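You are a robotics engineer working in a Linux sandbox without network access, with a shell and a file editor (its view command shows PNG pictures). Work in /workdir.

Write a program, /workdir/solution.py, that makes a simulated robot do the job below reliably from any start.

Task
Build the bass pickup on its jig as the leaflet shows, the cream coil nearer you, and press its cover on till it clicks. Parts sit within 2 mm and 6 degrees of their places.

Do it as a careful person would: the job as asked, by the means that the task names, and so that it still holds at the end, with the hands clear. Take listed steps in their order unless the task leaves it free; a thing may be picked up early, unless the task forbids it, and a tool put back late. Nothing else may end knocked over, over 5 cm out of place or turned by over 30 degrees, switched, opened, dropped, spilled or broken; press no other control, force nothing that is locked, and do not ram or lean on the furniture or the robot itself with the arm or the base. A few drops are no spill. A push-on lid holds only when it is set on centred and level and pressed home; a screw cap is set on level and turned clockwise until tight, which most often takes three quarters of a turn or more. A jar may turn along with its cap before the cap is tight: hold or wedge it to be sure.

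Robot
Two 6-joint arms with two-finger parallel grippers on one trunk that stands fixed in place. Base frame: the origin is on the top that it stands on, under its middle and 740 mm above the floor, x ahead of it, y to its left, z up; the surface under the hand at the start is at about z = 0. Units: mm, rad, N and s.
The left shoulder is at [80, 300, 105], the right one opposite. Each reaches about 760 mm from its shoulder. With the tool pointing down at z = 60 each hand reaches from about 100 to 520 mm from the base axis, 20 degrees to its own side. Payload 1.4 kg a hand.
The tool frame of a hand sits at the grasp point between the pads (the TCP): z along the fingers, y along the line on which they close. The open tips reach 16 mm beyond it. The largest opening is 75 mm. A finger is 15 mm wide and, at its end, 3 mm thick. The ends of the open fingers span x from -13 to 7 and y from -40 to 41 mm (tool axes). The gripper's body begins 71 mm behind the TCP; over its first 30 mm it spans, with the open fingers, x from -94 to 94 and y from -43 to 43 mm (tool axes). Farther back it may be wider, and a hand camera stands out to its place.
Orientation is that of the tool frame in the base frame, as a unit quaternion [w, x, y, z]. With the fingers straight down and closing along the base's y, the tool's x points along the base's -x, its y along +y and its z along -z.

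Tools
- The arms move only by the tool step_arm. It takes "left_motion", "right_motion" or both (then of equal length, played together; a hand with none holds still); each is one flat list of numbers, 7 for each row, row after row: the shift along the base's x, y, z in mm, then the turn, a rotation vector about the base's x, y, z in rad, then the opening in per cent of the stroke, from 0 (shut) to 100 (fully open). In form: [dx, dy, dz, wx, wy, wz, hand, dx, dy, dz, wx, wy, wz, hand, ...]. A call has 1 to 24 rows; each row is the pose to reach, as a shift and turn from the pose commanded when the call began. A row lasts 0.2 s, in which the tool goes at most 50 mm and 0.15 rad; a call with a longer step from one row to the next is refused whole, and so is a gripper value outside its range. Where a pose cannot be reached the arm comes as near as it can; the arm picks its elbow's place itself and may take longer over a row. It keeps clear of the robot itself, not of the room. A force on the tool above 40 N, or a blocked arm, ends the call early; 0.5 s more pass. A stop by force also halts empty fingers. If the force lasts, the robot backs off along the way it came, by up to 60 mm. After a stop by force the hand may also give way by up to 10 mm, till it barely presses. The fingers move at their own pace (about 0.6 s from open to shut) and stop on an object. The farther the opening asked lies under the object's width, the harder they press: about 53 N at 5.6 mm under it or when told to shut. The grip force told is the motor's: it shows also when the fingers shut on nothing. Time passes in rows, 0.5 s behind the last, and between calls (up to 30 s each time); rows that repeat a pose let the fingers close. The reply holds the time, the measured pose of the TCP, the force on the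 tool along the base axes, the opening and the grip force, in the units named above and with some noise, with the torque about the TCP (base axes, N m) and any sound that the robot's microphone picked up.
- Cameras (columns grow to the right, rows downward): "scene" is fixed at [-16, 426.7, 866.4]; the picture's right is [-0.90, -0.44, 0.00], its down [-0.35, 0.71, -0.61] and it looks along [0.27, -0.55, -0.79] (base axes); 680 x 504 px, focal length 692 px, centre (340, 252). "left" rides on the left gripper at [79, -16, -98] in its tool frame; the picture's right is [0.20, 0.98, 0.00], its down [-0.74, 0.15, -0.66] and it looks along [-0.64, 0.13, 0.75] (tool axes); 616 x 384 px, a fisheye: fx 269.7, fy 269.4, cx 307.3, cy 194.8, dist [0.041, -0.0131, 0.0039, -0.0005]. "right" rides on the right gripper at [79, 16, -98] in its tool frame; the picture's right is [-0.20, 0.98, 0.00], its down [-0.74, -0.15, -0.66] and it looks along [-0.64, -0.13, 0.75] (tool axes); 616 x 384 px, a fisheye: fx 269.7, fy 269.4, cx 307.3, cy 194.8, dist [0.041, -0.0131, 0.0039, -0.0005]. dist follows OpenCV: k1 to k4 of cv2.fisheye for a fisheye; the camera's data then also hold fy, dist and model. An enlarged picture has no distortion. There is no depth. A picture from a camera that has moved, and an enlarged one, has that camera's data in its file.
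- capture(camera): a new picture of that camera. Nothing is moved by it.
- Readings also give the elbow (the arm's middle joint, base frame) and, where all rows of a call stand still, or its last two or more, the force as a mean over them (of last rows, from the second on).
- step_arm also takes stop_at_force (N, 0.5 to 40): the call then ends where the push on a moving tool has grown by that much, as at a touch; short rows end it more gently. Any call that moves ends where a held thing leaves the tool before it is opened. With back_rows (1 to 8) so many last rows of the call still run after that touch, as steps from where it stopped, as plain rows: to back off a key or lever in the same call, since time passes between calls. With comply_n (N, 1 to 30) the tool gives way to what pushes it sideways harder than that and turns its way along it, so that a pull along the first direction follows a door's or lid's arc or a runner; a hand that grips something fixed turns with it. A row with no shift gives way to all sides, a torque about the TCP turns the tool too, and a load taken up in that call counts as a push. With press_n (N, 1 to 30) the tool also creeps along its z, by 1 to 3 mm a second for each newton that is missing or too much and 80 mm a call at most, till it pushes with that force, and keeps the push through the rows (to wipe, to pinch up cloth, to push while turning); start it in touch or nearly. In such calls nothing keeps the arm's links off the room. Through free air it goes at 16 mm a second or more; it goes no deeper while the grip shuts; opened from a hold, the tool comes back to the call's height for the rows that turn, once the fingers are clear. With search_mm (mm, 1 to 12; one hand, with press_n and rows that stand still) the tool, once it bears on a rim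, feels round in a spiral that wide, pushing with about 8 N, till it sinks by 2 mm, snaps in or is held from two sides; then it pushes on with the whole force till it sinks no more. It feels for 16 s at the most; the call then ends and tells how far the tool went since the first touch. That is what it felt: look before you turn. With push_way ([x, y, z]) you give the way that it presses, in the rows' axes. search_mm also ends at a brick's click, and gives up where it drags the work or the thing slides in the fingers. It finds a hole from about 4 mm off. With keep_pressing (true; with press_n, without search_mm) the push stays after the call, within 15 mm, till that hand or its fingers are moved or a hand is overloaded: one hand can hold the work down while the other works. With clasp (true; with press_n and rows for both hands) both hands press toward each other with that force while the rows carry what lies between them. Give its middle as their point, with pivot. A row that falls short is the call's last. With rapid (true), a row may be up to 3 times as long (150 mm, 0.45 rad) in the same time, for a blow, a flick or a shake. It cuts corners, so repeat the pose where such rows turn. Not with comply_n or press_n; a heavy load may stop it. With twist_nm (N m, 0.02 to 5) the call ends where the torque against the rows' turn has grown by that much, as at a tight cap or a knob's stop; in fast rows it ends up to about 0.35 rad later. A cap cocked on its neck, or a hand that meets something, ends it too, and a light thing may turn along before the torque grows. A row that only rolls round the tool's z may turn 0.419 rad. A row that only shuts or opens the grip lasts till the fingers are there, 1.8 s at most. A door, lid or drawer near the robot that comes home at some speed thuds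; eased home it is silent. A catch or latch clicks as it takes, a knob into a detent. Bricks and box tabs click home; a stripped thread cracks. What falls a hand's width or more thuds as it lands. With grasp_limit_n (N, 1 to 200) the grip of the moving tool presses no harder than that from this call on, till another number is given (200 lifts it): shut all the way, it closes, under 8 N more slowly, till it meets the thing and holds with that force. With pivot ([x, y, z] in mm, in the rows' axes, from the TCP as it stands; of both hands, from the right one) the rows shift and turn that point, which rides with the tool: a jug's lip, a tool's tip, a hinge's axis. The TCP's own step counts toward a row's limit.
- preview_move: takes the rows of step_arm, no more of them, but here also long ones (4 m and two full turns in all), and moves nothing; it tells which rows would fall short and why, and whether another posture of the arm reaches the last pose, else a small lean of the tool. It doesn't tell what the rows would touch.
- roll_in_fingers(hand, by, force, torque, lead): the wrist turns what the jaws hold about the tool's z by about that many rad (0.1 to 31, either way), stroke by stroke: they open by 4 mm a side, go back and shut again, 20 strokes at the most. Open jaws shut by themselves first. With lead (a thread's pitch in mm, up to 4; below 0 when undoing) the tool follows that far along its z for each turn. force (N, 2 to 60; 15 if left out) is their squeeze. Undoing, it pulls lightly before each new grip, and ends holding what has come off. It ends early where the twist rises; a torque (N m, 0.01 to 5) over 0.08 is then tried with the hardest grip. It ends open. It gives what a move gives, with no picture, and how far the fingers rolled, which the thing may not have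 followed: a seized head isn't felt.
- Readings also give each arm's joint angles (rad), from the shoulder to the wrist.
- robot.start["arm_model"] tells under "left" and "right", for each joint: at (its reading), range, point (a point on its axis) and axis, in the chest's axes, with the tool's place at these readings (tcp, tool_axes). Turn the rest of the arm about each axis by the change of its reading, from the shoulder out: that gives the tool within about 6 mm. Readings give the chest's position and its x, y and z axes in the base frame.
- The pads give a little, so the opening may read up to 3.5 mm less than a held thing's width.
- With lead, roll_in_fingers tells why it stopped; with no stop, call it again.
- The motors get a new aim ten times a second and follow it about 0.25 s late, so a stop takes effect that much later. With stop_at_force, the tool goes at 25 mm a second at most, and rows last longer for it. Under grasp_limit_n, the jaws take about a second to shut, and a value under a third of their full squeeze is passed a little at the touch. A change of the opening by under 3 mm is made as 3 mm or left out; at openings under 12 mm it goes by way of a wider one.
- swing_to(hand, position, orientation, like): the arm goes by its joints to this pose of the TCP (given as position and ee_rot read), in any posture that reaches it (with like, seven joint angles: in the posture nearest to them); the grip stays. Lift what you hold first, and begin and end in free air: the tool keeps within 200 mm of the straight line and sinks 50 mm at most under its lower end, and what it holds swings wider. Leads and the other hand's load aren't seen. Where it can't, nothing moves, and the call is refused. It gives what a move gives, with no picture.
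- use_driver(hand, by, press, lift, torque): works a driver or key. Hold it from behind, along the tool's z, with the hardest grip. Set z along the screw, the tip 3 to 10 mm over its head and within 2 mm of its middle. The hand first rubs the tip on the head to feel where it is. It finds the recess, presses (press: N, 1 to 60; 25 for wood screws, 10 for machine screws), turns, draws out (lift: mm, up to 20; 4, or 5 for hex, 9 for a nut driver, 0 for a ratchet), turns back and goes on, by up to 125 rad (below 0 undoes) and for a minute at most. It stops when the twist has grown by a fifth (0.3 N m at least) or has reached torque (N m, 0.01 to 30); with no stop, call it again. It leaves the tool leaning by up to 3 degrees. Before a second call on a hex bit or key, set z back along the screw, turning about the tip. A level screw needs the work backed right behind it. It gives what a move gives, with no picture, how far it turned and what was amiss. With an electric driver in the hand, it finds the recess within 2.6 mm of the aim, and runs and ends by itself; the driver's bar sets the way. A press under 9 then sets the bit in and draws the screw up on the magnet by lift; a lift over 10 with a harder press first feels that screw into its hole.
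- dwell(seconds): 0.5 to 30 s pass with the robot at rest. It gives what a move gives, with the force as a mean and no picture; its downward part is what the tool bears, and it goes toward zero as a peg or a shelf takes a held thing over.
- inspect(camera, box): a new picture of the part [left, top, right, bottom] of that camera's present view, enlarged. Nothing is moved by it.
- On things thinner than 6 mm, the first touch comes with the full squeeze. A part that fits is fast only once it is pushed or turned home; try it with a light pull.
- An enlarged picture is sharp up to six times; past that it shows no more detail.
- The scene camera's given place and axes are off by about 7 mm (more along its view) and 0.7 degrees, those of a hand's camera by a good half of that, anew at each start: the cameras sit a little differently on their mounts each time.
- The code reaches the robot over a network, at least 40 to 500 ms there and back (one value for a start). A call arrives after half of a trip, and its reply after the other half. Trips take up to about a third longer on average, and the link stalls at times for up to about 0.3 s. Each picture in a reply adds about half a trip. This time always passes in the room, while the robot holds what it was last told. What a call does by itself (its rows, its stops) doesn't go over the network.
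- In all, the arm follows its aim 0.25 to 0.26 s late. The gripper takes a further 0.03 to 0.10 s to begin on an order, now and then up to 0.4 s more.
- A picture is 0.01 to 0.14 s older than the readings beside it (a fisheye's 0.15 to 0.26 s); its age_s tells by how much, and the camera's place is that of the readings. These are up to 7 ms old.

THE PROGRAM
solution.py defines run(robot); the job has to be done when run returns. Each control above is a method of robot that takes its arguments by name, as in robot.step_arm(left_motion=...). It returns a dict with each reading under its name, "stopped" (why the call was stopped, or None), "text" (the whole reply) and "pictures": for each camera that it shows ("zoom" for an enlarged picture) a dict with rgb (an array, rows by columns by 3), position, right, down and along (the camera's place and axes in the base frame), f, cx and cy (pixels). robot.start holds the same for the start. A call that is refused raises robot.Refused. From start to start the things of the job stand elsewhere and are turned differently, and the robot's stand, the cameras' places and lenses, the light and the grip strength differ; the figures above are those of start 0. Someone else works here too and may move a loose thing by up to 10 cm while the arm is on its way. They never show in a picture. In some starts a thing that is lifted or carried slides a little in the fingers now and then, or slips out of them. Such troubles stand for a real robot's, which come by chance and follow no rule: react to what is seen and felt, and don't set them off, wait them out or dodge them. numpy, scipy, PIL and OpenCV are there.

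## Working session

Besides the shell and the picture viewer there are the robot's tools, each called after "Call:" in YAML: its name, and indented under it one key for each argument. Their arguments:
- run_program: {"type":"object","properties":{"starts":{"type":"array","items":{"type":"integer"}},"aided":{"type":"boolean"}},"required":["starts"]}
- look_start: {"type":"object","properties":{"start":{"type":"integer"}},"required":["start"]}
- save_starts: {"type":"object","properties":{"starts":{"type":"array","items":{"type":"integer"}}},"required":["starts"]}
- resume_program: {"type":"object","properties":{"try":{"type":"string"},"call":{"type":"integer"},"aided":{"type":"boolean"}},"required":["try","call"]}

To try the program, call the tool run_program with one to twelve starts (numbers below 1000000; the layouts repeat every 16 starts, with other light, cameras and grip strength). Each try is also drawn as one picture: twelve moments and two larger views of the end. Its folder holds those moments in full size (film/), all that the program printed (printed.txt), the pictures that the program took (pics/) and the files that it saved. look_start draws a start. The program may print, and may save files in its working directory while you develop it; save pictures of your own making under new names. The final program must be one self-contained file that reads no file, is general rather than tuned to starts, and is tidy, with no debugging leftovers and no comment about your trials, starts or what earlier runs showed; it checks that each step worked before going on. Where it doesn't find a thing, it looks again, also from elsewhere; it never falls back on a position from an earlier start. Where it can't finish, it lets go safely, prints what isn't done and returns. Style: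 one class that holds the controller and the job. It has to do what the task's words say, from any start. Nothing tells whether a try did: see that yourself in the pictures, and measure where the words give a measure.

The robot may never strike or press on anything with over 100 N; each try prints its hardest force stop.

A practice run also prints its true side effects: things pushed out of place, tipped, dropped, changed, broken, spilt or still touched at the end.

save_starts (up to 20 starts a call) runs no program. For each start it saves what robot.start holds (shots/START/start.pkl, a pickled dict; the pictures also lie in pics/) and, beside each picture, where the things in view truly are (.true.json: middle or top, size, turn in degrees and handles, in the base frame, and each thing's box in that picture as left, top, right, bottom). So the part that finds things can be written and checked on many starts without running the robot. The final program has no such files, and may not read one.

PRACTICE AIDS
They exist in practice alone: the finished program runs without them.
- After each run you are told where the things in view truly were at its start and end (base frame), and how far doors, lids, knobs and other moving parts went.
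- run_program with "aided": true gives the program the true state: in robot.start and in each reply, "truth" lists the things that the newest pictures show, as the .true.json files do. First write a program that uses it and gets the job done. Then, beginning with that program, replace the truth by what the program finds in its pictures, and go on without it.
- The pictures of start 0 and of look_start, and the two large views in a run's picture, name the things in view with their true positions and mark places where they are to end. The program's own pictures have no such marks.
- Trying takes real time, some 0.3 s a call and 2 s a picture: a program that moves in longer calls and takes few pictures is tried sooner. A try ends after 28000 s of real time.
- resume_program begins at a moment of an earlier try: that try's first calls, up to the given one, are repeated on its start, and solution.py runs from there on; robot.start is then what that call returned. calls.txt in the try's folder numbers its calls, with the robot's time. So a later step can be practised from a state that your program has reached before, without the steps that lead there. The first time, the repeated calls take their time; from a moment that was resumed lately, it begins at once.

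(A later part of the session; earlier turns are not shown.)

```bash
cd /workdir && cat dev/src/c_vision.py dev/src/e_see.py
```

```text
# ------------------------------------------------------------------------------ vision

def make_view(picture):
    """A picture made ready for measuring; its camera is where the robot reads it."""
    camera = frame(squared([picture["right"], picture["down"], picture["along"]]), picture["position"])
    return Record(rgb=cv2.GaussianBlur(picture["rgb"].astype(np.float32), (0, 0), 0.6), f=picture["f"],
                  centre=np.array([picture["cx"], picture["cy"]]) - 0.5, camera=camera,
                  mask=np.zeros(picture["rgb"].shape[:2], np.uint8))


def project(view, points):
    """Pixels of points that are given in the camera's frame."""
    return view.f * points[..., :2] / np.maximum(points[..., 2:], 1) + view.centre


def pixels(view, points):
    return project(view, apply(inv(view.camera), points))


def on_plane(view, pixel, z):
    ray = np.r_[(pixel - view.centre) / view.f, 1] @ view.camera[:3, :3].T
    return view.camera[:3, 3] + ray * (z - view.camera[2, 3]) / min(ray[2], -0.05)


def masked(view, bodies, margin=3):
    """The view's mask with the outlines of these convex bodies added."""
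    mask = view.mask.copy()
    for body in bodies:
        hull = cv2.convexHull(np.rint(np.clip(pixels(view, body), -3000, 3000)).astype(np.int32))
        cv2.fillConvexPoly(mask, hull, 1)
        cv2.polylines(mask, [hull], True, 1, 2 * margin)
    return mask


def in_sight(mask, u):
    size = np.array(mask.shape[::-1])
    cell = np.clip(np.rint(u), 0, size - 1).astype(int)
    return ((u > 3) & (u < size - 4)).all(-1) & (mask[cell[..., 1], cell[..., 0]] == 0)


def visible_edges(view, pose, edges, mask):
    """The model's points that the camera sees: rows, camera coordinates, pixels, image normals."""
    seen = inv(view.camera) @ pose
    X = apply(seen, edges[:, :3])
    u = project(view, X)
    along = project(view, X + 0.05 * edges[:, 3:6] @ seen[:3, :3].T) - u
    along /= norm(along, axis=1, keepdims=True) + 1e-12
    eye = inv(seen)[:3, 3] - edges[:, :3]
    facing = (eye * edges[:, 6:9]).sum(1) / norm(eye, axis=1)
    ok = in_sight(mask, u) & ((edges[:, 9] == TOP) | (facing > 0.15))
    return edges[ok], X[ok], u[ok], np.c_[along[:, 1], -along[:, 0]][ok]


def nearest_edges(view, u, normals, reach):
    """How far along its normal each pixel lies from the likeliest edge, and a weight for it."""
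    steps = np.arange(-np.ceil(2.5 * reach + 2), np.ceil(2.5 * reach + 2) + 0.01, 0.5)
    along = np.c_[-normals[:, 1], normals[:, 0]]
    profile = 0
    for side in (-1.5, 0, 1.5):
        xy = (u[:, None] + side * along[:, None] + steps[None, :, None] * normals[:, None]).astype(np.float32)
        profile = profile + cv2.remap(view.rgb, xy[..., 0], xy[..., 1], cv2.INTER_CUBIC,
                                      borderMode=cv2.BORDER_REPLICATE) / 3
    slope = norm(profile[:, 2:] - profile[:, :-2], axis=2)
    contrast = slope[:, 1:-1] * 8 / np.sqrt(np.maximum(profile[:, 2:-2].mean(2), 0) + 6)
    peak = (slope[:, 1:-1] >= slope[:, :-2]) & (slope[:, 1:-1] > slope[:, 2:]) & (contrast > 2)
    steps = steps[2:-2]
    score = peak * np.sqrt(np.minimum(contrast, 25)) * np.exp(-0.5 * (steps / (1.3 * reach)) ** 2)
    best, rows = score.argmax(1), np.arange(len(u))
    a, b, c = (slope[rows, best + k] for k in range(3))
    gap = steps[best] + 0.25 * np.clip((a - c) / np.minimum(a - 2 * b + c, -1e-6), -1, 1)
    return gap, peak[rows, best] * contrast[rows, best] / (contrast[rows, best] + 4)


def fit_edges(view, pose, edges, sigma, mask=None, reach=4, mean=None):
    """Moves a model onto the picture's edges, held near `mean` by the deviations `sigma`.

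    The result tells the pose, the share of the visible model that lies on edges, the number of
    visible points, and the information that the picture gave about the pose.
    """
    mask = view.mask if mask is None else mask
    mean = pose if mean is None else mean
    prior = np.diag(1 / sigma ** 2)
    for scale in [s for s in (12, 9, 6, 4, 3, 2, 1.5, 1, 1, 0.8) if s <= reach]:
        model, X, u, normals = visible_edges(view, pose, edges, mask)
        if len(u) < 8:
            return Record(pose=pose, share=0.0, count=0, information=prior * 0)
        gap, weight = nearest_edges(view, u, normals, scale)
        pull = np.c_[normals, -(normals * X[:, :2]).sum(1) / X[:, 2]] * view.f / X[:, 2:]
        pull = pull @ view.camera[:3, :3].T @ pose[:3, :3]
        J = np.c_[pull, np.cross(model[:, :3], pull)]
        home, step = offset(pose, mean), np.zeros(6)
        for _ in range(4):
            w = weight / (1 + ((gap - J @ step) / (0.6 * scale)) ** 2) ** 2 / scale ** 2
            information = (J.T * w) @ J
            step = np.linalg.solve(information + prior, (J.T * w) @ gap + prior @ home)
        pose = nudge(pose, step)
    share = np.average((weight > 0) & (np.abs(gap - J @ step) < 1), weights=1 - 0.75 * model[:, 9])
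    return Record(pose=pose, share=share, count=len(u), information=information)


def directions(rgb, blur):
    """Edge directions as complex numbers of twice the normal's angle; strong edges reach 1."""
    tone = np.sqrt(rgb + 6) * 16
    detail = cv2.GaussianBlur(tone, (0, 0), 0.7) - 0.9 * cv2.GaussianBlur(tone, (0, 0), 2.5)
    slope = (cv2.Sobel(detail, -1, 1, 0) + 1j * cv2.Sobel(detail, -1, 0, 1)) / 8
    field = (slope ** 2).sum(2)
    field /= np.abs(field) + 4
    return cv2.GaussianBlur(field.real.copy(), (0, 0), blur) + 1j * cv2.GaussianBlur(field.imag.copy(), (0, 0), blur)


def slide_onto(view, pose, edges, mask, radius, scales=(1,)):
    """The pose, moved across the line of sight by up to `radius` pixels, that best meets edges."""
    field = directions(view.rgb, 1.5) * (mask == 0)
    grid = np.arange(-radius, radius + 1, 2)
    moves = np.array(list(product(grid, grid)))
    eye, options = view.camera[:3, 3], []
    for scale in scales:
        near = frame(pose[:3, :3], eye + (pose[:3, 3] - eye) / scale)
        _, _, u, normals = visible_edges(view, near, edges, mask)
        if len(u) < 8:
            continue
        cells = np.clip(np.rint(u).astype(int) + moves[:, None], 0, np.array(mask.shape[::-1]) - 1)
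        score = (field[cells[..., 1], cells[..., 0]] @ (normals[:, 0] - 1j * normals[:, 1]) ** 2).real / len(u)
        depth = apply(inv(view.camera), near[:3, 3])[2]
        options.append((score.max(), shift(*view.camera[:3, :2] @ moves[score.argmax()] * depth / view.f) @ near))
    return max(options, key=lambda option: option[0])[1] if options else pose


def fit_around(view, pose, edges, sigma, reach):
    """Fits a model where it is expected and, if that leaves doubt, a little way around."""
    fit = fit_edges(view, pose, edges, sigma, reach=reach)
    if fit.share < 0.8:
        other = fit_edges(view, slide_onto(view, pose, edges, view.mask, 30), edges, sigma, reach=3)
        fit = other if other.share > fit.share + 0.05 else fit
    return fit


def plan_view(view, z, size=480):
    """The view as a map of the level z at 1 mm a pixel: its corner, its tones, where it is valid."""
    ahead = on_plane(view, view.centre - [0, 0.2 * view.f], z)
    corner = np.r_[ahead[:2] - size / 2, z]
    grid = np.stack(np.meshgrid(np.arange(size), np.arange(size), [0]), -1)[:, :, 0] + corner
    u = pixels(view, grid).astype(np.float32)
    density = view.f / norm(ahead - view.camera[:3, 3])
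    rgb = cv2.GaussianBlur(view.rgb, (0, 0), 0.4 * density) if density > 1.6 else view.rgb
    plan = cv2.remap(rgb, u[..., 0], u[..., 1], cv2.INTER_LINEAR, borderMode=cv2.BORDER_REPLICATE)
    return corner, plan, in_sight(view.mask, u)


def match_outline(view, edges, z, count, scales, likely=lambda rgb: 1):
    """The best level poses, with their scores, of a part whose top edges lie near the level z.

    `likely` tells from the colours where its middle can be.
    """
    top = edges[edges[:, 9] == TOP]
    corner, plan, valid = plan_view(view, z)
    spectrum = fft.fft2(directions(plan, 1.6) * valid)
    best, choice = np.zeros(valid.shape), np.zeros(valid.shape, int)
    trials = list(product(range(0, 180, 5), scales))
    for k, (yaw, scale) in enumerate(trials):
        spin = np.exp(1j * np.radians(yaw))
        points = (top[:, 0] + 1j * top[:, 1]) * spin * scale
        stencil = np.zeros(valid.shape, np.complex64)
        np.add.at(stencil, (np.rint(points.imag).astype(int), np.rint(points.real).astype(int)),
                  ((top[:, 6] + 1j * top[:, 7]) * spin) ** 2 / len(top))
        score = fft.ifft2(spectrum * fft.fft2(stencil).conj()).real
        choice[score > best] = k
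        best = np.maximum(best, score)
    best *= likely(plan)
    found, eye = [], view.camera[:3, 3]
    for _ in range(count):
        row, column = np.unravel_index(best.argmax(), best.shape)
        yaw, scale = trials[choice[row, column]]
        middle = eye + (corner + [column, row, 0] - eye) / scale
        found.append((best[row, column], shift(*middle) @ turn(yaw) @ shift(z=-np.median(top[:, 2]))))
        cv2.circle(best, (int(column), int(row)), 14, 0, -1)
    return found


def weight_of(information, floor):
    """A matrix that whitens a pose's misfit, which is never trusted beyond the deviations `floor`."""
    variance = np.linalg.inv(information + np.eye(6) * 1e-3) + np.diag(floor ** 2)
    return np.linalg.cholesky(np.linalg.inv(variance)).T


def colour_at(view, points):
    """The middle colour of the points that are in sight."""
    u = pixels(view, points)
    cells = np.rint(u[in_sight(view.mask, u)]).astype(int)
    return np.median(view.rgb[cells[:, 1], cells[:, 0]], axis=0) + 1 if len(cells) else np.full(3, np.nan)


def overhead(views, grid, feature):
    """A feature of the colours at a grid of points, from the views that look down on them most steeply."""
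    total, weight = np.zeros(grid.shape[:2]), np.full(grid.shape[:2], 1e-3)
    for view in views:
        X = apply(inv(view.camera), grid)
        u = project(view, X).astype(np.float32)
        seen = cv2.GaussianBlur(cv2.erode(in_sight(view.mask, u).astype(np.float32), np.ones((9, 9))), (0, 0), 2)
        w = seen * ((view.camera[2, 3] - grid[..., 2]) / norm(X, axis=2)) ** 5
        total += w * cv2.remap(feature(view.rgb), u[..., 0], u[..., 1], cv2.INTER_LINEAR)
        weight += w
    return (total / weight).astype(np.float32), np.minimum(10 * weight, 1)


def stands_out(image, yaw, half):
    """How much brighter than all its sides a pole's end, or a stripe of this half length, is at each pixel."""
    x, y = np.meshgrid(np.arange(-22, 23), np.arange(-22, 23))
    along, across = x * np.cos(yaw) + y * np.sin(yaw), y * np.cos(yaw) - x * np.sin(yaw)
    beyond = np.abs(along) - half
    gap = np.hypot(np.maximum(beyond, 0), across)

    def mean(region):
        return cv2.filter2D(image, -1, (region / region.sum()).astype(np.float32))

    ends = beyond > np.abs(across)
    sides = (ends & (along > 0), ends & (along < 0), ~ends & (across >= 0), ~ends & (across <= 0))
    around = np.array([mean(side & (gap > 6.5) & (gap < 9.5)) for side in sides])
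    inside = np.minimum(mean((gap < 3.2) & (along >= 0)), mean((gap < 3.2) & (along <= 0)))
    return inside - (around.max(0) + around.mean(0)) / 2
    # ---------------------------------------------------------------------- seeing

    def look(self, box=WIDE):
        view = make_view(self.robot.inspect(camera="right", box=box)["pictures"]["zoom"])
        view.q, view.gap = self.q, self.gap
        self.set_camera(view)
        self.seen(view)  #D
        return view

    def set_camera(self, view):
        """Gives a view its camera's pose, and masks the hand out of it."""
        hand = self.pose_at(view.q + self.errors)
        view.camera, view.mask = hand @ self.mount, np.zeros_like(view.mask)
        view.mask = masked(view, [apply(hand, body) for body in hand_bodies(view.gap)])

    def open_edges(self, view, part):
        """The edges of a part that no other thing hides in a view."""
        eye = view.camera[:3, 3]
        edges = pole_edges(apply(inv(part.pose), eye)) if part.kind == "pole" else KINDS[part.kind].edges
        for thing in self.things:
            if thing is not part and norm(thing.pose[:2, 3] - part.pose[:2, 3]) < 170 and thing.kind != "bench":
                edges = edges[~hidden_by(thing, eye, apply(part.pose, edges[:, :3]))]
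        return edges

    def fit(self, view, part, sigma, reach=4, moved=np.eye(4)):
        fit = fit_edges(view, part.pose @ moved, self.open_edges(view, part), sigma, reach=reach)
        self.fitted(view, part, fit)  #D
        return fit

    def locate(self, part, views, sigma, reach, least=0.5):
        """Refines a part's pose from the views that show `least` of it; tells how well each agrees."""
        fits = []
        for view in views:
            if in_sight(view.mask, pixels(view, apply(part.pose, KINDS[part.kind].edges[:, :3]))).mean() > least:
                fits.append(self.fit(view, part, sigma, reach))
        information, pull = np.diag(0.1 / sigma ** 2), np.zeros(6)
        for fit in fits:
            W = weight_of(4 * fit.information, spread(0.3, 0.3, 0.2, 0.2)) * (fit.share / max(f.share + 1e-6 for f in fits)) ** 4
            information, pull = information + W.T @ W, pull + W.T @ W @ offset(part.pose, fit.pose)
        part.pose = nudge(part.pose, np.linalg.solve(information, pull))
        return [fit.share for fit in fits if fit.count > 20]

    def survey(self, aside=0):
        """Takes pictures of the whole bench, from places that lie `aside` degrees off the usual ones."""
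        self.rise()
        self.set_opening(0)
        self.views = []
        for radius, bearing, yaw, tilt, z in SURVEY:
            self.travel(self.shoulder @ turn(bearing - aside) @ shift(radius - aside, 0, z) @ turn(0, -tilt) @ turn(yaw) @ DOWN)
            self.views.append(self.look())

    def find_jig(self):
        edges, options = KINDS["jig"].edges, []
        for view in self.views:
            for score, pose in match_outline(view, edges, JIG, 1, (0.95, 1.02)):
                fit = fit_edges(view, pose, edges, spread(10, 10, 4, 5), reach=9)
                if fit.share > 0.8 and fit.count > 90:
                    options.append((score * fit.share * fit.count, fit.pose))
        if not options:
            raise self.Setback("the jig was not found")
        pose = max(options, key=lambda option: option[0])[1]
        self.jig = new_thing("jig", shift(*pose[:2, 3]) @ turn(heading(pose) % 180 - 180))

    def see_fingers(self):
        """Where the camera sees the fingers: their pose in its frame and a weight, for each opening."""
        mount, sights = self.mount, []
        for width in (75, 15, 0):
            self.set_opening(width)
            view = self.look(FINGERS)
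            view.camera, view.mask = mount, np.zeros_like(view.mask)
            edges = finger_edges(self.gap if width else -2.22)
            pose = np.eye(4) if sights else slide_onto(view, np.eye(4), edges, view.mask, 60, np.arange(0.88, 1.13, 0.02))
            fit = fit_edges(view, pose, edges, spread(4, 4, 0.4, 0.4), reach=3 if sights else 6)
            self.note("fingers", fit.share)  #D
            mount = inv(fit.pose) @ mount
            sights.append((inv(mount), weight_of(4 * fit.information, spread(0.03, 0.03, 0.05, 0.05))))
        return sights

    def calibrate(self):
        """Finds the joints' errors, the camera's place on the hand and the jig's pose together."""
        views, edges = list(self.views), KINDS["jig"].edges
        jig, mount = self.jig.pose, self.mount
        for out, z, yaw, pitch, roll in ((25, 80, -45, 0, 0), (25, 65, 0, 0, 0), (10, 65, 45, -15, 0),
                                         (15, 65, 90, 0, 0), (15, 65, 130, 0, -10), (-45, 62, 20, 0, 0)):
            pose = shift(*jig[:2, 3], z) @ turn(yaw) @ shift(out) @ turn(0, pitch, roll) @ DOWN
            if self.within_reach(pose):
                self.travel(pose)
                views.append(self.look())
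        fingers = self.see_fingers()

        def model(x):
            return np.r_[0, x[:5]], nudge(mount, x[5:11]), nudge(jig, [*x[11:13], 0, 0, 0, x[13]])

        def misfit(x):
            errors, camera, pose = model(x)
            return np.concatenate([W @ offset(self.pose_at(q + errors) @ camera @ seen, pose) for q, seen, W in sights]
                                  + [W @ offset(camera @ seen, np.eye(4)) for seen, W in fingers]
                                  + [x[:5] / np.radians([0.4, 1, 1.3, 1.3, 3]), x[5:8] / 5, x[8:11] / 0.006])

        x = np.zeros(14)
        for rough in (True, False):
            sights = []
            for view in views:
                pose = self.jig.pose
                if len(visible_edges(view, pose, edges, view.mask)[0]) > 100:
                    pose = slide_onto(view, pose, edges, view.mask, 44, (0.95, 1, 1.05)) if rough else pose
                    fit = fit_edges(view, pose, edges, spread(10, 10, 4, 5), reach=9 if rough else 3)
                    if fit.share > 0.8:
                        sights.append((view.q, inv(view.camera) @ fit.pose,
                                       weight_of(fit.information, spread(0.6, 0.4, 0.15, 0.15))))
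            if len(sights) < 4:
                raise self.Setback("the jig showed in too few pictures to calibrate the arm")
            x = least_squares(misfit, x, x_scale="jac", loss="soft_l1").x
            self.errors, self.mount, self.jig.pose = model(x)
            for view in views:
                self.set_camera(view)
        self.note("cal", len(sights), np.degrees(x[:5]), x[5:8], self.jig.pose[:2, 3], np.std(misfit(x)))  #D
        self.wood = np.nanmedian([colour_at(view, apply(self.jig.pose, KINDS["jig"].face)) for view in views], axis=0)
        self.jig.built = True
        self.things.append(self.jig)
        self.take_in(self.reading)

    def sight_build(self, view):
        """The move that takes the jig and the parts built on it to where a view shows them."""
        hand = shift(*(view.camera @ inv(self.mount))[:3, 3])
        group = [thing for thing in self.things if thing.built and thing.kind != "pole"]
        edges = np.vstack([carried(inv(hand) @ thing.pose, self.open_edges(view, thing)) for thing in group])
        fit = fit_around(view, hand, edges, spread(2, 0.8, 0.3, 0.4), 6)
        self.fitted(view, None, fit, edges)  #D
        if fit.share < 0.45:
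            raise self.Setback("the jig does not show where it was")
        return fit.pose @ inv(hand)

    def sight_held(self, view):
        """Measures anew how the held part lies in the fingers, allowing that it has slid or tipped."""
        part, kind = self.held, KINDS[self.held.kind]
        steady = np.r_[0.4, 0.15, 0.2, np.radians([0.6, 0.3, 0.3])]
        options = [(0, self.fit(view, part, steady, 3))]
        if options[0][1].share < 0.92:
            options += [(0.025 * abs(x), self.fit(view, part, steady * [3, 1, 1, 1, 1, 1], 3, shift(x)))
                        for x in (-3.2, -1.6, 1.6, 3.2)]
        if max(fit.share for _, fit in options) < 0.83:
            slides = product(np.arange(0, min(kind.top - kind.grip, 13), 2), (0, -6, 6))
            moves = [shift(z=kind.grip - z) @ turn(0, pitch) @ shift(z=-kind.grip) for z, pitch in slides]
            options += [(0.2, self.fit(view, part, steady * [3, 1, 6, 1, 6, 1], 4, move)) for move in moves]
        fit = max(options, key=lambda option: option[1].share - option[0])[1]
        self.note("held", fit.share, offset(part.pose, fit.pose) * [1, 1, 1, 57, 57, 57], [max([f.share for h, f in options if a <= h <= b], default=0) for a, b in ((0, 0), (.01, .1), (.11, 1))])  #D
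        if fit.share < 0.4:
            raise self.Setback(f"the {part.kind} does not show in the fingers")
        part.pose, part.grasp = fit.pose, inv(self.hand) @ fit.pose
```

```bash
cd /workdir && cat dev/src/f_find.py dev/src/g_job.py
```

```text
    # --------------------------------------------------------------------- finding

    def has_tint(self, kind, rgb):
        red, green, blue = np.moveaxis(rgb / self.wood + 1e-3, -1, 0)
        tint = np.stack([(red + green + blue) / 3, green / red, blue / green, red * blue / green ** 2], -1)
        return ((tint > KINDS[kind].tint[0]) & (tint < KINDS[kind].tint[1])).all(-1)

    def inland(self, point):
        """How far inside the bench's borders a point lies."""
        corner, depth = self.borders
        column, row = np.clip(np.rint(point[:2] - corner), 0, np.array(depth.shape[::-1]) - 1).astype(int)
        return depth[row, column]

    def search(self, kind, views, scales):
        """The places where the views show a loose part of this kind, the likeliest first."""
        model, hits, found = KINDS[kind], [], []
        tilts = ((0, 0), (0, 12), (0, -12), (10, 0), (-10, 0)) if kind == "plate" else ((0, 0),)
        sigma = spread(4, 6, 6 if kind == "plate" else 2, 3)

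        def likely(rgb):
            tinted = np.float32(self.has_tint(kind, cv2.GaussianBlur(rgb, (0, 0), 0.8)))
            return np.minimum(cv2.GaussianBlur(tinted, (0, 0), model.width / 4) / 0.4, 1)

        for view in views:
            peaks = [(score, pose) for score, pose in match_outline(view, model.edges, model.level, 20, scales, likely)
                     if score > 0.2 and self.has_tint(kind, colour_at(view, apply(pose, model.face)))
                     and self.inland(pose[:3, 3]) > -model.width / 2
                     and all(norm(pose[:2, 3] - other.pose[:2, 3]) > 15 for other in self.parts(kind, built=True))]
            for score, pose in peaks[:2 + 2 * model.count]:
                fits = [fit_edges(view, pose @ turn(0, *tilt), model.edges, sigma) for tilt in tilts]
                fit = max(fits, key=lambda fit: fit.share)
                hits.append((np.sqrt(score) * fit.share ** 3, fit.pose))
        for rating, pose in sorted(hits, key=lambda hit: -hit[0])[:12]:
            part = new_thing(kind, pose)
            if rating > 0.1 and all(norm(pose[:2, 3] - other.pose[:2, 3]) > 8 for other in found):
                shares = self.locate(part, views, sigma / 2, 4)
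                part.rating = rating * np.mean(shares + [0.6])
                middle = apply(part.pose, (0, 0, model.top / 2))
                if -3 < middle[2] < 60 and self.clearance(middle + [0, 0, 4]) > -1:
                    found.append(part)
        return sorted(found, key=lambda part: -part.rating)

    def grid(self, step):
        """Points of the bench's top within the arm's reach."""
        xs, ys = np.arange(-130, 520, step), np.arange(-190, 500, step)
        return apply(self.shoulder, np.stack(np.meshgrid(xs, ys, [0]), -1)[:, :, 0])

    def find_mat(self):
        grid = self.grid(2) + [0, 0, 8]
        green = overhead(self.views, grid, lambda rgb: np.float32(rgb[..., 1] > rgb[..., ::2].max(2) + 1))[0]
        x, y = np.meshgrid(np.arange(-210, 211, 2), np.arange(-210, 211, 2))
        options = []
        for yaw in range(0, 360, 2):
            along, across = apply(turn(-yaw), np.stack([x, y, 0 * x], -1)).transpose(2, 0, 1)[:2]
            inside = np.maximum(np.abs(along) - 190, np.abs(across) - 62)
            rack = (np.abs(along - 128) < 62) & (np.abs(across - 15) < 39)
            score = cv2.filter2D(green, -1, np.float32((inside < 12) * np.where((inside < 0) & ~rack, 1, -1)),
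                                 borderType=cv2.BORDER_CONSTANT)
            options.append((score.max(), yaw, grid.reshape(-1, 3)[score.argmax(), :2]))
        score, yaw, place = max(options, key=lambda option: option[0])
        self.note("mat", score, yaw, place)  #D
        if score > 3000:
            mat = new_thing("mat", shift(*place) @ turn(yaw))
            self.locate(mat, self.views, spread(3, 0.5, 0.1, 1), 6, 0.3)
            mat.pose = shift(*mat.pose[:2, 3]) @ turn(heading(mat.pose))
            self.things.append(mat)

    def find_poles(self, views, grid):
        """Grey discs and stripes on the bench or the mat, as poles with their ratings."""
        balance = np.float32([1, 0.77, 0.53] / self.wood)
        level = np.median([np.median((view.rgb * balance).mean(2)[view.mask == 0]) for view in views])

        def steel(rgb):
            rgb = rgb * balance
            return np.sqrt(np.clip((1.5 * rgb.min(2) - 0.5 * rgb.max(2)) / level, 0, 2.2))

        floor = np.zeros(grid.shape[:2])
        for mat in self.parts("mat"):
            floor[distances(mat, grid + [0, 0, 1]) < 0] = 8
        yaws = range(0, 180, 15)
        standing, lying = (overhead(views, grid + (floor + z)[..., None] * [0, 0, 1], steel) for z in (24, 7))
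        ratings = np.array([stands_out(standing[0], 0, 0) * standing[1]]
                           + [stands_out(lying[0], np.radians(yaw), 7.5) * lying[1] for yaw in yaws])
        best, poles = ratings.max(0), []
        while best.max() > 0.1:
            row, column = np.unravel_index(best.argmax(), best.shape)
            choice, pose = ratings[:, row, column].argmax(), shift(*grid[row, column, :2], floor[row, column])
            if choice:
                pose = pose @ shift(z=4.75) @ turn(yaws[choice - 1], 90) @ shift(z=-12)
            poles.append(new_thing("pole", pose))
            poles[-1].rating = best.max()
            cv2.circle(best, (int(column), int(row)), 20 if choice else 11, 0, -1)
        return [pole for pole in poles if self.on_open_ground(apply(pole.pose, (0, 0, 12)))]

    def on_open_ground(self, point):
        others = [thing for thing in self.things if thing.kind not in ("bench", "mat", "pole")]
        return all(distances(thing, point[:2].tolist() + [thing.pose[2, 3] + 1]) > 3 for thing in others)

    def find_borders(self, grid):
        """Outlines the stretch of wood that the jig stands on, with the mat."""
        balance = np.float32([1, 0.77, 0.53] / self.wood)
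        colour = overhead(self.views, grid, lambda rgb: 1 - (rgb * balance).min(2) / ((rgb * balance).max(2) + 1e-4))[0]
        wood = cv2.morphologyEx(np.uint8(cv2.medianBlur(colour, 5) > 0.17), cv2.MORPH_OPEN, np.ones((7, 7)))
        for mat in self.parts("mat"):
            wood[distances(mat, grid + [0, 0, 1]) < 3] = 1
        outlines = cv2.findContours(wood, cv2.RETR_EXTERNAL, cv2.CHAIN_APPROX_SIMPLE)[0]
        bench = cv2.fillPoly(np.zeros_like(wood), [max(outlines, key=cv2.contourArea)], 1)
        bench = cv2.morphologyEx(bench, cv2.MORPH_CLOSE, np.ones((17, 17)))
        inside, outside = (cv2.distanceTransform(region, cv2.DIST_L2, 3) for region in (bench, 1 - bench))
        self.borders = grid[0, 0, :2], inside - outside

    def find_parts(self, thorough=False):
        """Makes the map of the loose things anew from the survey's views."""
        self.things = [thing for thing in self.things if thing.built or thing.kind in ("bench", "trunk", "shoulder")]
        grid = self.grid(1)
        self.find_mat()
        self.find_borders(grid)
        for kind in ("plate", "cover", "black coil", "cream coil", "magnet", "spacer"):
            wanted = KINDS[kind].count - len(self.parts(kind, built=True))
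            if wanted:
                scales = (0.96, 1, 1.05, 1.1, 1.16) if thorough else (0.98, 1.04) if kind == "plate" else (1,)
                found = self.search(kind, self.views, scales)
                self.note("found", kind, *[np.r_[p.pose[:3, 3], p.rating] for p in found[:wanted + 1]])  #D
                self.things += found[:wanted]
        poles = [pole for pole in self.find_poles(self.views, grid)
                 if self.inland(apply(pole.pose, (0, 0, 12))) > (7 if lean(pole.pose) > 45 else -7)]
        self.note("poles", *["%d,%d,%d:%.2f" % (*apply(p.pose, (0, 0, 12)), p.rating) for p in poles[:12]])  #D
        self.things += poles[:11 - len(self.parts("pole", built=True))]
        for thing in self.things[3:]:
            x, y = KINDS[thing.kind].blocks[0][3:5]
            self.ground += list(apply(thing.pose, corners(x + 5, y + 5, 0, 0))[::2, :2])

    def choose(self, kind):
        """The loose part of this kind to take next; the bench is searched again unless one is surely known."""
        for least, thorough in ((0.35, False), (0.25, True), (0, None)):
            parts = [part for part in self.parts(kind) if part.rating > least]
            if parts:
                return max(parts, key=lambda part: part.rating)
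            if thorough is not None:
                self.survey(12 * thorough)
                self.find_parts(thorough)
        raise self.Setback(f"no {kind} was found")

    def track_pole(self, view, pole, rough):
        start = pole.pose
        if rough:
            middle = apply(pole.pose, (0, 0, 12))
            grid = np.stack(np.meshgrid(np.arange(-45, 46), np.arange(-45, 46), [0]), -1)[:, :, 0] + middle * [1, 1, 0]
            near = [other for other in self.find_poles([view], grid) if norm(apply(other.pose, (0, 0, 12)) - middle) < 14]
            if not near:
                return Record(share=0)
            start = min(self.alike("pole", near[0].pose), key=lambda pose: norm(offset(pose, pole.pose)[3:]))
        if lean(start) < 45:
            sigma = spread(3, 0.3, 0.1, 0.1)
        elif rough:
            sigma = np.r_[0.3, 3, 3, np.radians([10, 0.1, 0.1])]
        else:
            sigma = np.r_[2, 3, 0.5, np.radians([3, 0.1, 0.1])]
        return fit_edges(view, start, pole_edges(apply(inv(start), view.camera[:3, 3])), sigma, reach=3 if rough else 6)

    def track(self, part, rough):
        """Corrects a loose part's pose from a new picture; tells whether it lay about where it was expected."""
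        view = self.look(WIDE if rough else CLOSE)
        if part.kind == "pole":
            before = part.pose
            fit = self.track_pole(view, part, rough)
            if fit.share: self.fitted(view, part, fit)  #D
        else:
            before, sigma = part.pose, spread(4, 3, 3, 4) if rough else spread(2, 2, 1.5, 2)
            fit = fit_around(view, part.pose, self.open_edges(view, part), sigma, 9 if rough else 4)
            self.fitted(view, part, fit)  #D
            if fit.share < 0.85 and rough:
                self.forget(part)
                fits = [self.fit(view, other, sigma) for other in self.search(part.kind, [view], (0.96, 1, 1.05))[:2]]
                fit = max([fit] + [other for other in fits if other.share > fit.share + 0.08], key=lambda fit: fit.share)
                self.things.append(part)
        self.note("track", fit.share)  #D
        if fit.share < (0.45 if part.kind == "pole" else 0.7):
            self.forget(part)
            raise self.Setback(f"the {part.kind} is not where it was seen")
        part.pose = fit.pose
        moved = offset(before, fit.pose)
        return norm(moved[:3]) < 8 and norm(moved[3:]) < (0.3 if part.kind == "pole" else 0.07)

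    # -------------------------------------------------------------------- planning

    def awkwardness(self, hand, gap, part):
        """A cost for a hand that is near other things, or over ground that has not been seen clear."""
        cloud = hand_cloud(gap)
        points = apply(shift(z=1.5) @ hand, cloud)
        near = [thing for thing in self.things if thing is not part
                and (thing.kind in ("bench", "mat") or norm(thing.pose[:2, 3] - hand[:2, 3]) < 240)]
        room = np.array([(distances(thing, points) + 0.07 * cloud[:, 2]).min() for thing in near])
        sides = ConvexHull(self.ground).equations
        outside = (points[:, :2] @ sides[:, :2].T + sides[:, 2]).max(1) - 0.4 * points[:, 2]
        return (np.exp((1 - np.maximum(room, -2)) / 1.5) + 10 * np.maximum(-room, 0)).sum() \
            + (max(outside.max(), 0) / 20) ** 2 + ((180 - lean(hand)) / 16) ** 2

    def grasps(self, part):
        """The ways to take a part: its pose in the hand, the yaws that it allows, and a cost."""
        kind = KINDS[part.kind]
        if part.kind == "pole" and lean(part.pose) > 45:
            for tilt in (48, 55, 62, 70):
                yield inv(shift(5.6 * np.cos(np.radians(tilt)) - 4.4, 0, 16) @ turn(0, tilt) @ DOWN), 0
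            return
        for tilt, along in product(TILTS, (0,) if part.kind == "pole" else range(-27, 28, 9)):
            dip = 0 if part.kind == "pole" else 5.6 * abs(np.sin(np.radians(tilt)))
            yield inv(shift(along, 0, kind.grip + dip) @ turn(0, -tilt) @ DOWN), (along / kind.leeway) ** 2

    def alike(self, kind, pose):
        """The poses in which a part looks the same."""
        if kind == "pole" and lean(pose) > 45:
            level = shift(*apply(pose, (0, 0, 12))) @ turn(np.degrees(np.arctan2(pose[1, 2], pose[0, 2])))
            return [level @ turn(yaw, 90) @ turn(spin) @ shift(z=-12) for yaw in (0, 180) for spin in (0, 180)]
        return [pose @ turn(yaw) for yaw in range(0, 360, 15 if kind == "pole" else 180)]

    def best_reachable(self, options, rise):
        """The cheapest of (cost, hand pose, ...) that the arm reaches, and from above."""
        for option in sorted(options, key=lambda option: option[0]):
            hand = option[1]
            if self.within_reach(hand) and self.within_reach(shift(z=rise) @ hand, 0.02):
                return option
        return None

    def hover(self, hand):
        """The pose in free air from which the hand goes down to this one, if the arm reaches both."""
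        if self.within_reach(hand, 0.035) and self.within_reach(shift(z=12) @ hand, 0.015):
            return self.raised(hand, max(CRUISE - hand[2, 3], 20))
        return None

    def plan_release(self, part, grasp, seat):
        """A cost, the hand's pose with the part seated, that pose of the part, and the height to let go at."""
        kind, options = KINDS[part.kind], []
        gap = max(kind.width + 6, 12.5)
        fingers = hand_cloud(gap)
        for pose in self.alike(part.kind, seat):
            hand = pose @ inv(grasp)
            if self.within_reach(hand):
                lifts = np.arange(0, kind.drop + 0.01, kind.drop / 12)
                points = apply(hand, fingers) + lifts[:, None, None] * [0, 0, 1]
                free = self.clearance(points, part).min(1) > -0.05
                lift = lifts[free.argmax()] if free.any() else kind.drop
                options.append((self.awkwardness(shift(z=lift) @ hand, gap, part) + lift / 3, hand, pose, lift))
        return self.best_reachable(options, kind.lead + 12)

    def plan_pick(self, part, seat):
        """For the best way of a part to its seat: the hand's pose in its frame, the pose above, and the opening."""
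        kind, options = KINDS[part.kind], []
        for grasp, cost in self.grasps(part):
            for pose, spare in product(self.alike(part.kind, part.pose), (16, 8, 5)):
                hand, gap = pose @ inv(grasp), kind.width + spare
                if hand[2, 2] < -0.5:
                    repeats = sum(norm(offset(hand, old) * [1, 1, 1, 40, 40, 40]) < 6 for old in self.tried)
                    options.append((cost + 4 * repeats + (16 / spare - 1), hand, gap, grasp))
        releases, best = {}, (np.inf,)
        for cost, hand, gap, grasp in sorted(options, key=lambda option: option[0] + ((180 - lean(option[1])) / 16) ** 2):
            if cost + ((180 - lean(hand)) / 16) ** 2 > best[0]:
                break
            over = self.hover(hand)
            if over is not None:
                cost += self.awkwardness(hand, gap, part)
                if cost < best[0]:
                    if id(grasp) not in releases:
                        releases[id(grasp)] = self.plan_release(part, grasp, seat)
                    cost += releases[id(grasp)][0] if releases[id(grasp)] else np.inf
                    if cost < best[0] and self.permits(self.ways(over)[0] + (self.as_read(hand),)):
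                        best = (cost, hand, gap, grasp, over)
        if best[0] == np.inf:
            raise self.Setback(f"no grasp of the {part.kind} is within reach")
        self.note("plan", best[0], 180 - lean(best[1]), heading(best[1] @ DOWN), best[2], releases[id(best[3])][3])  #D
        part.pose = best[1] @ best[3]
        return inv(best[3]), best[4], best[2]
```

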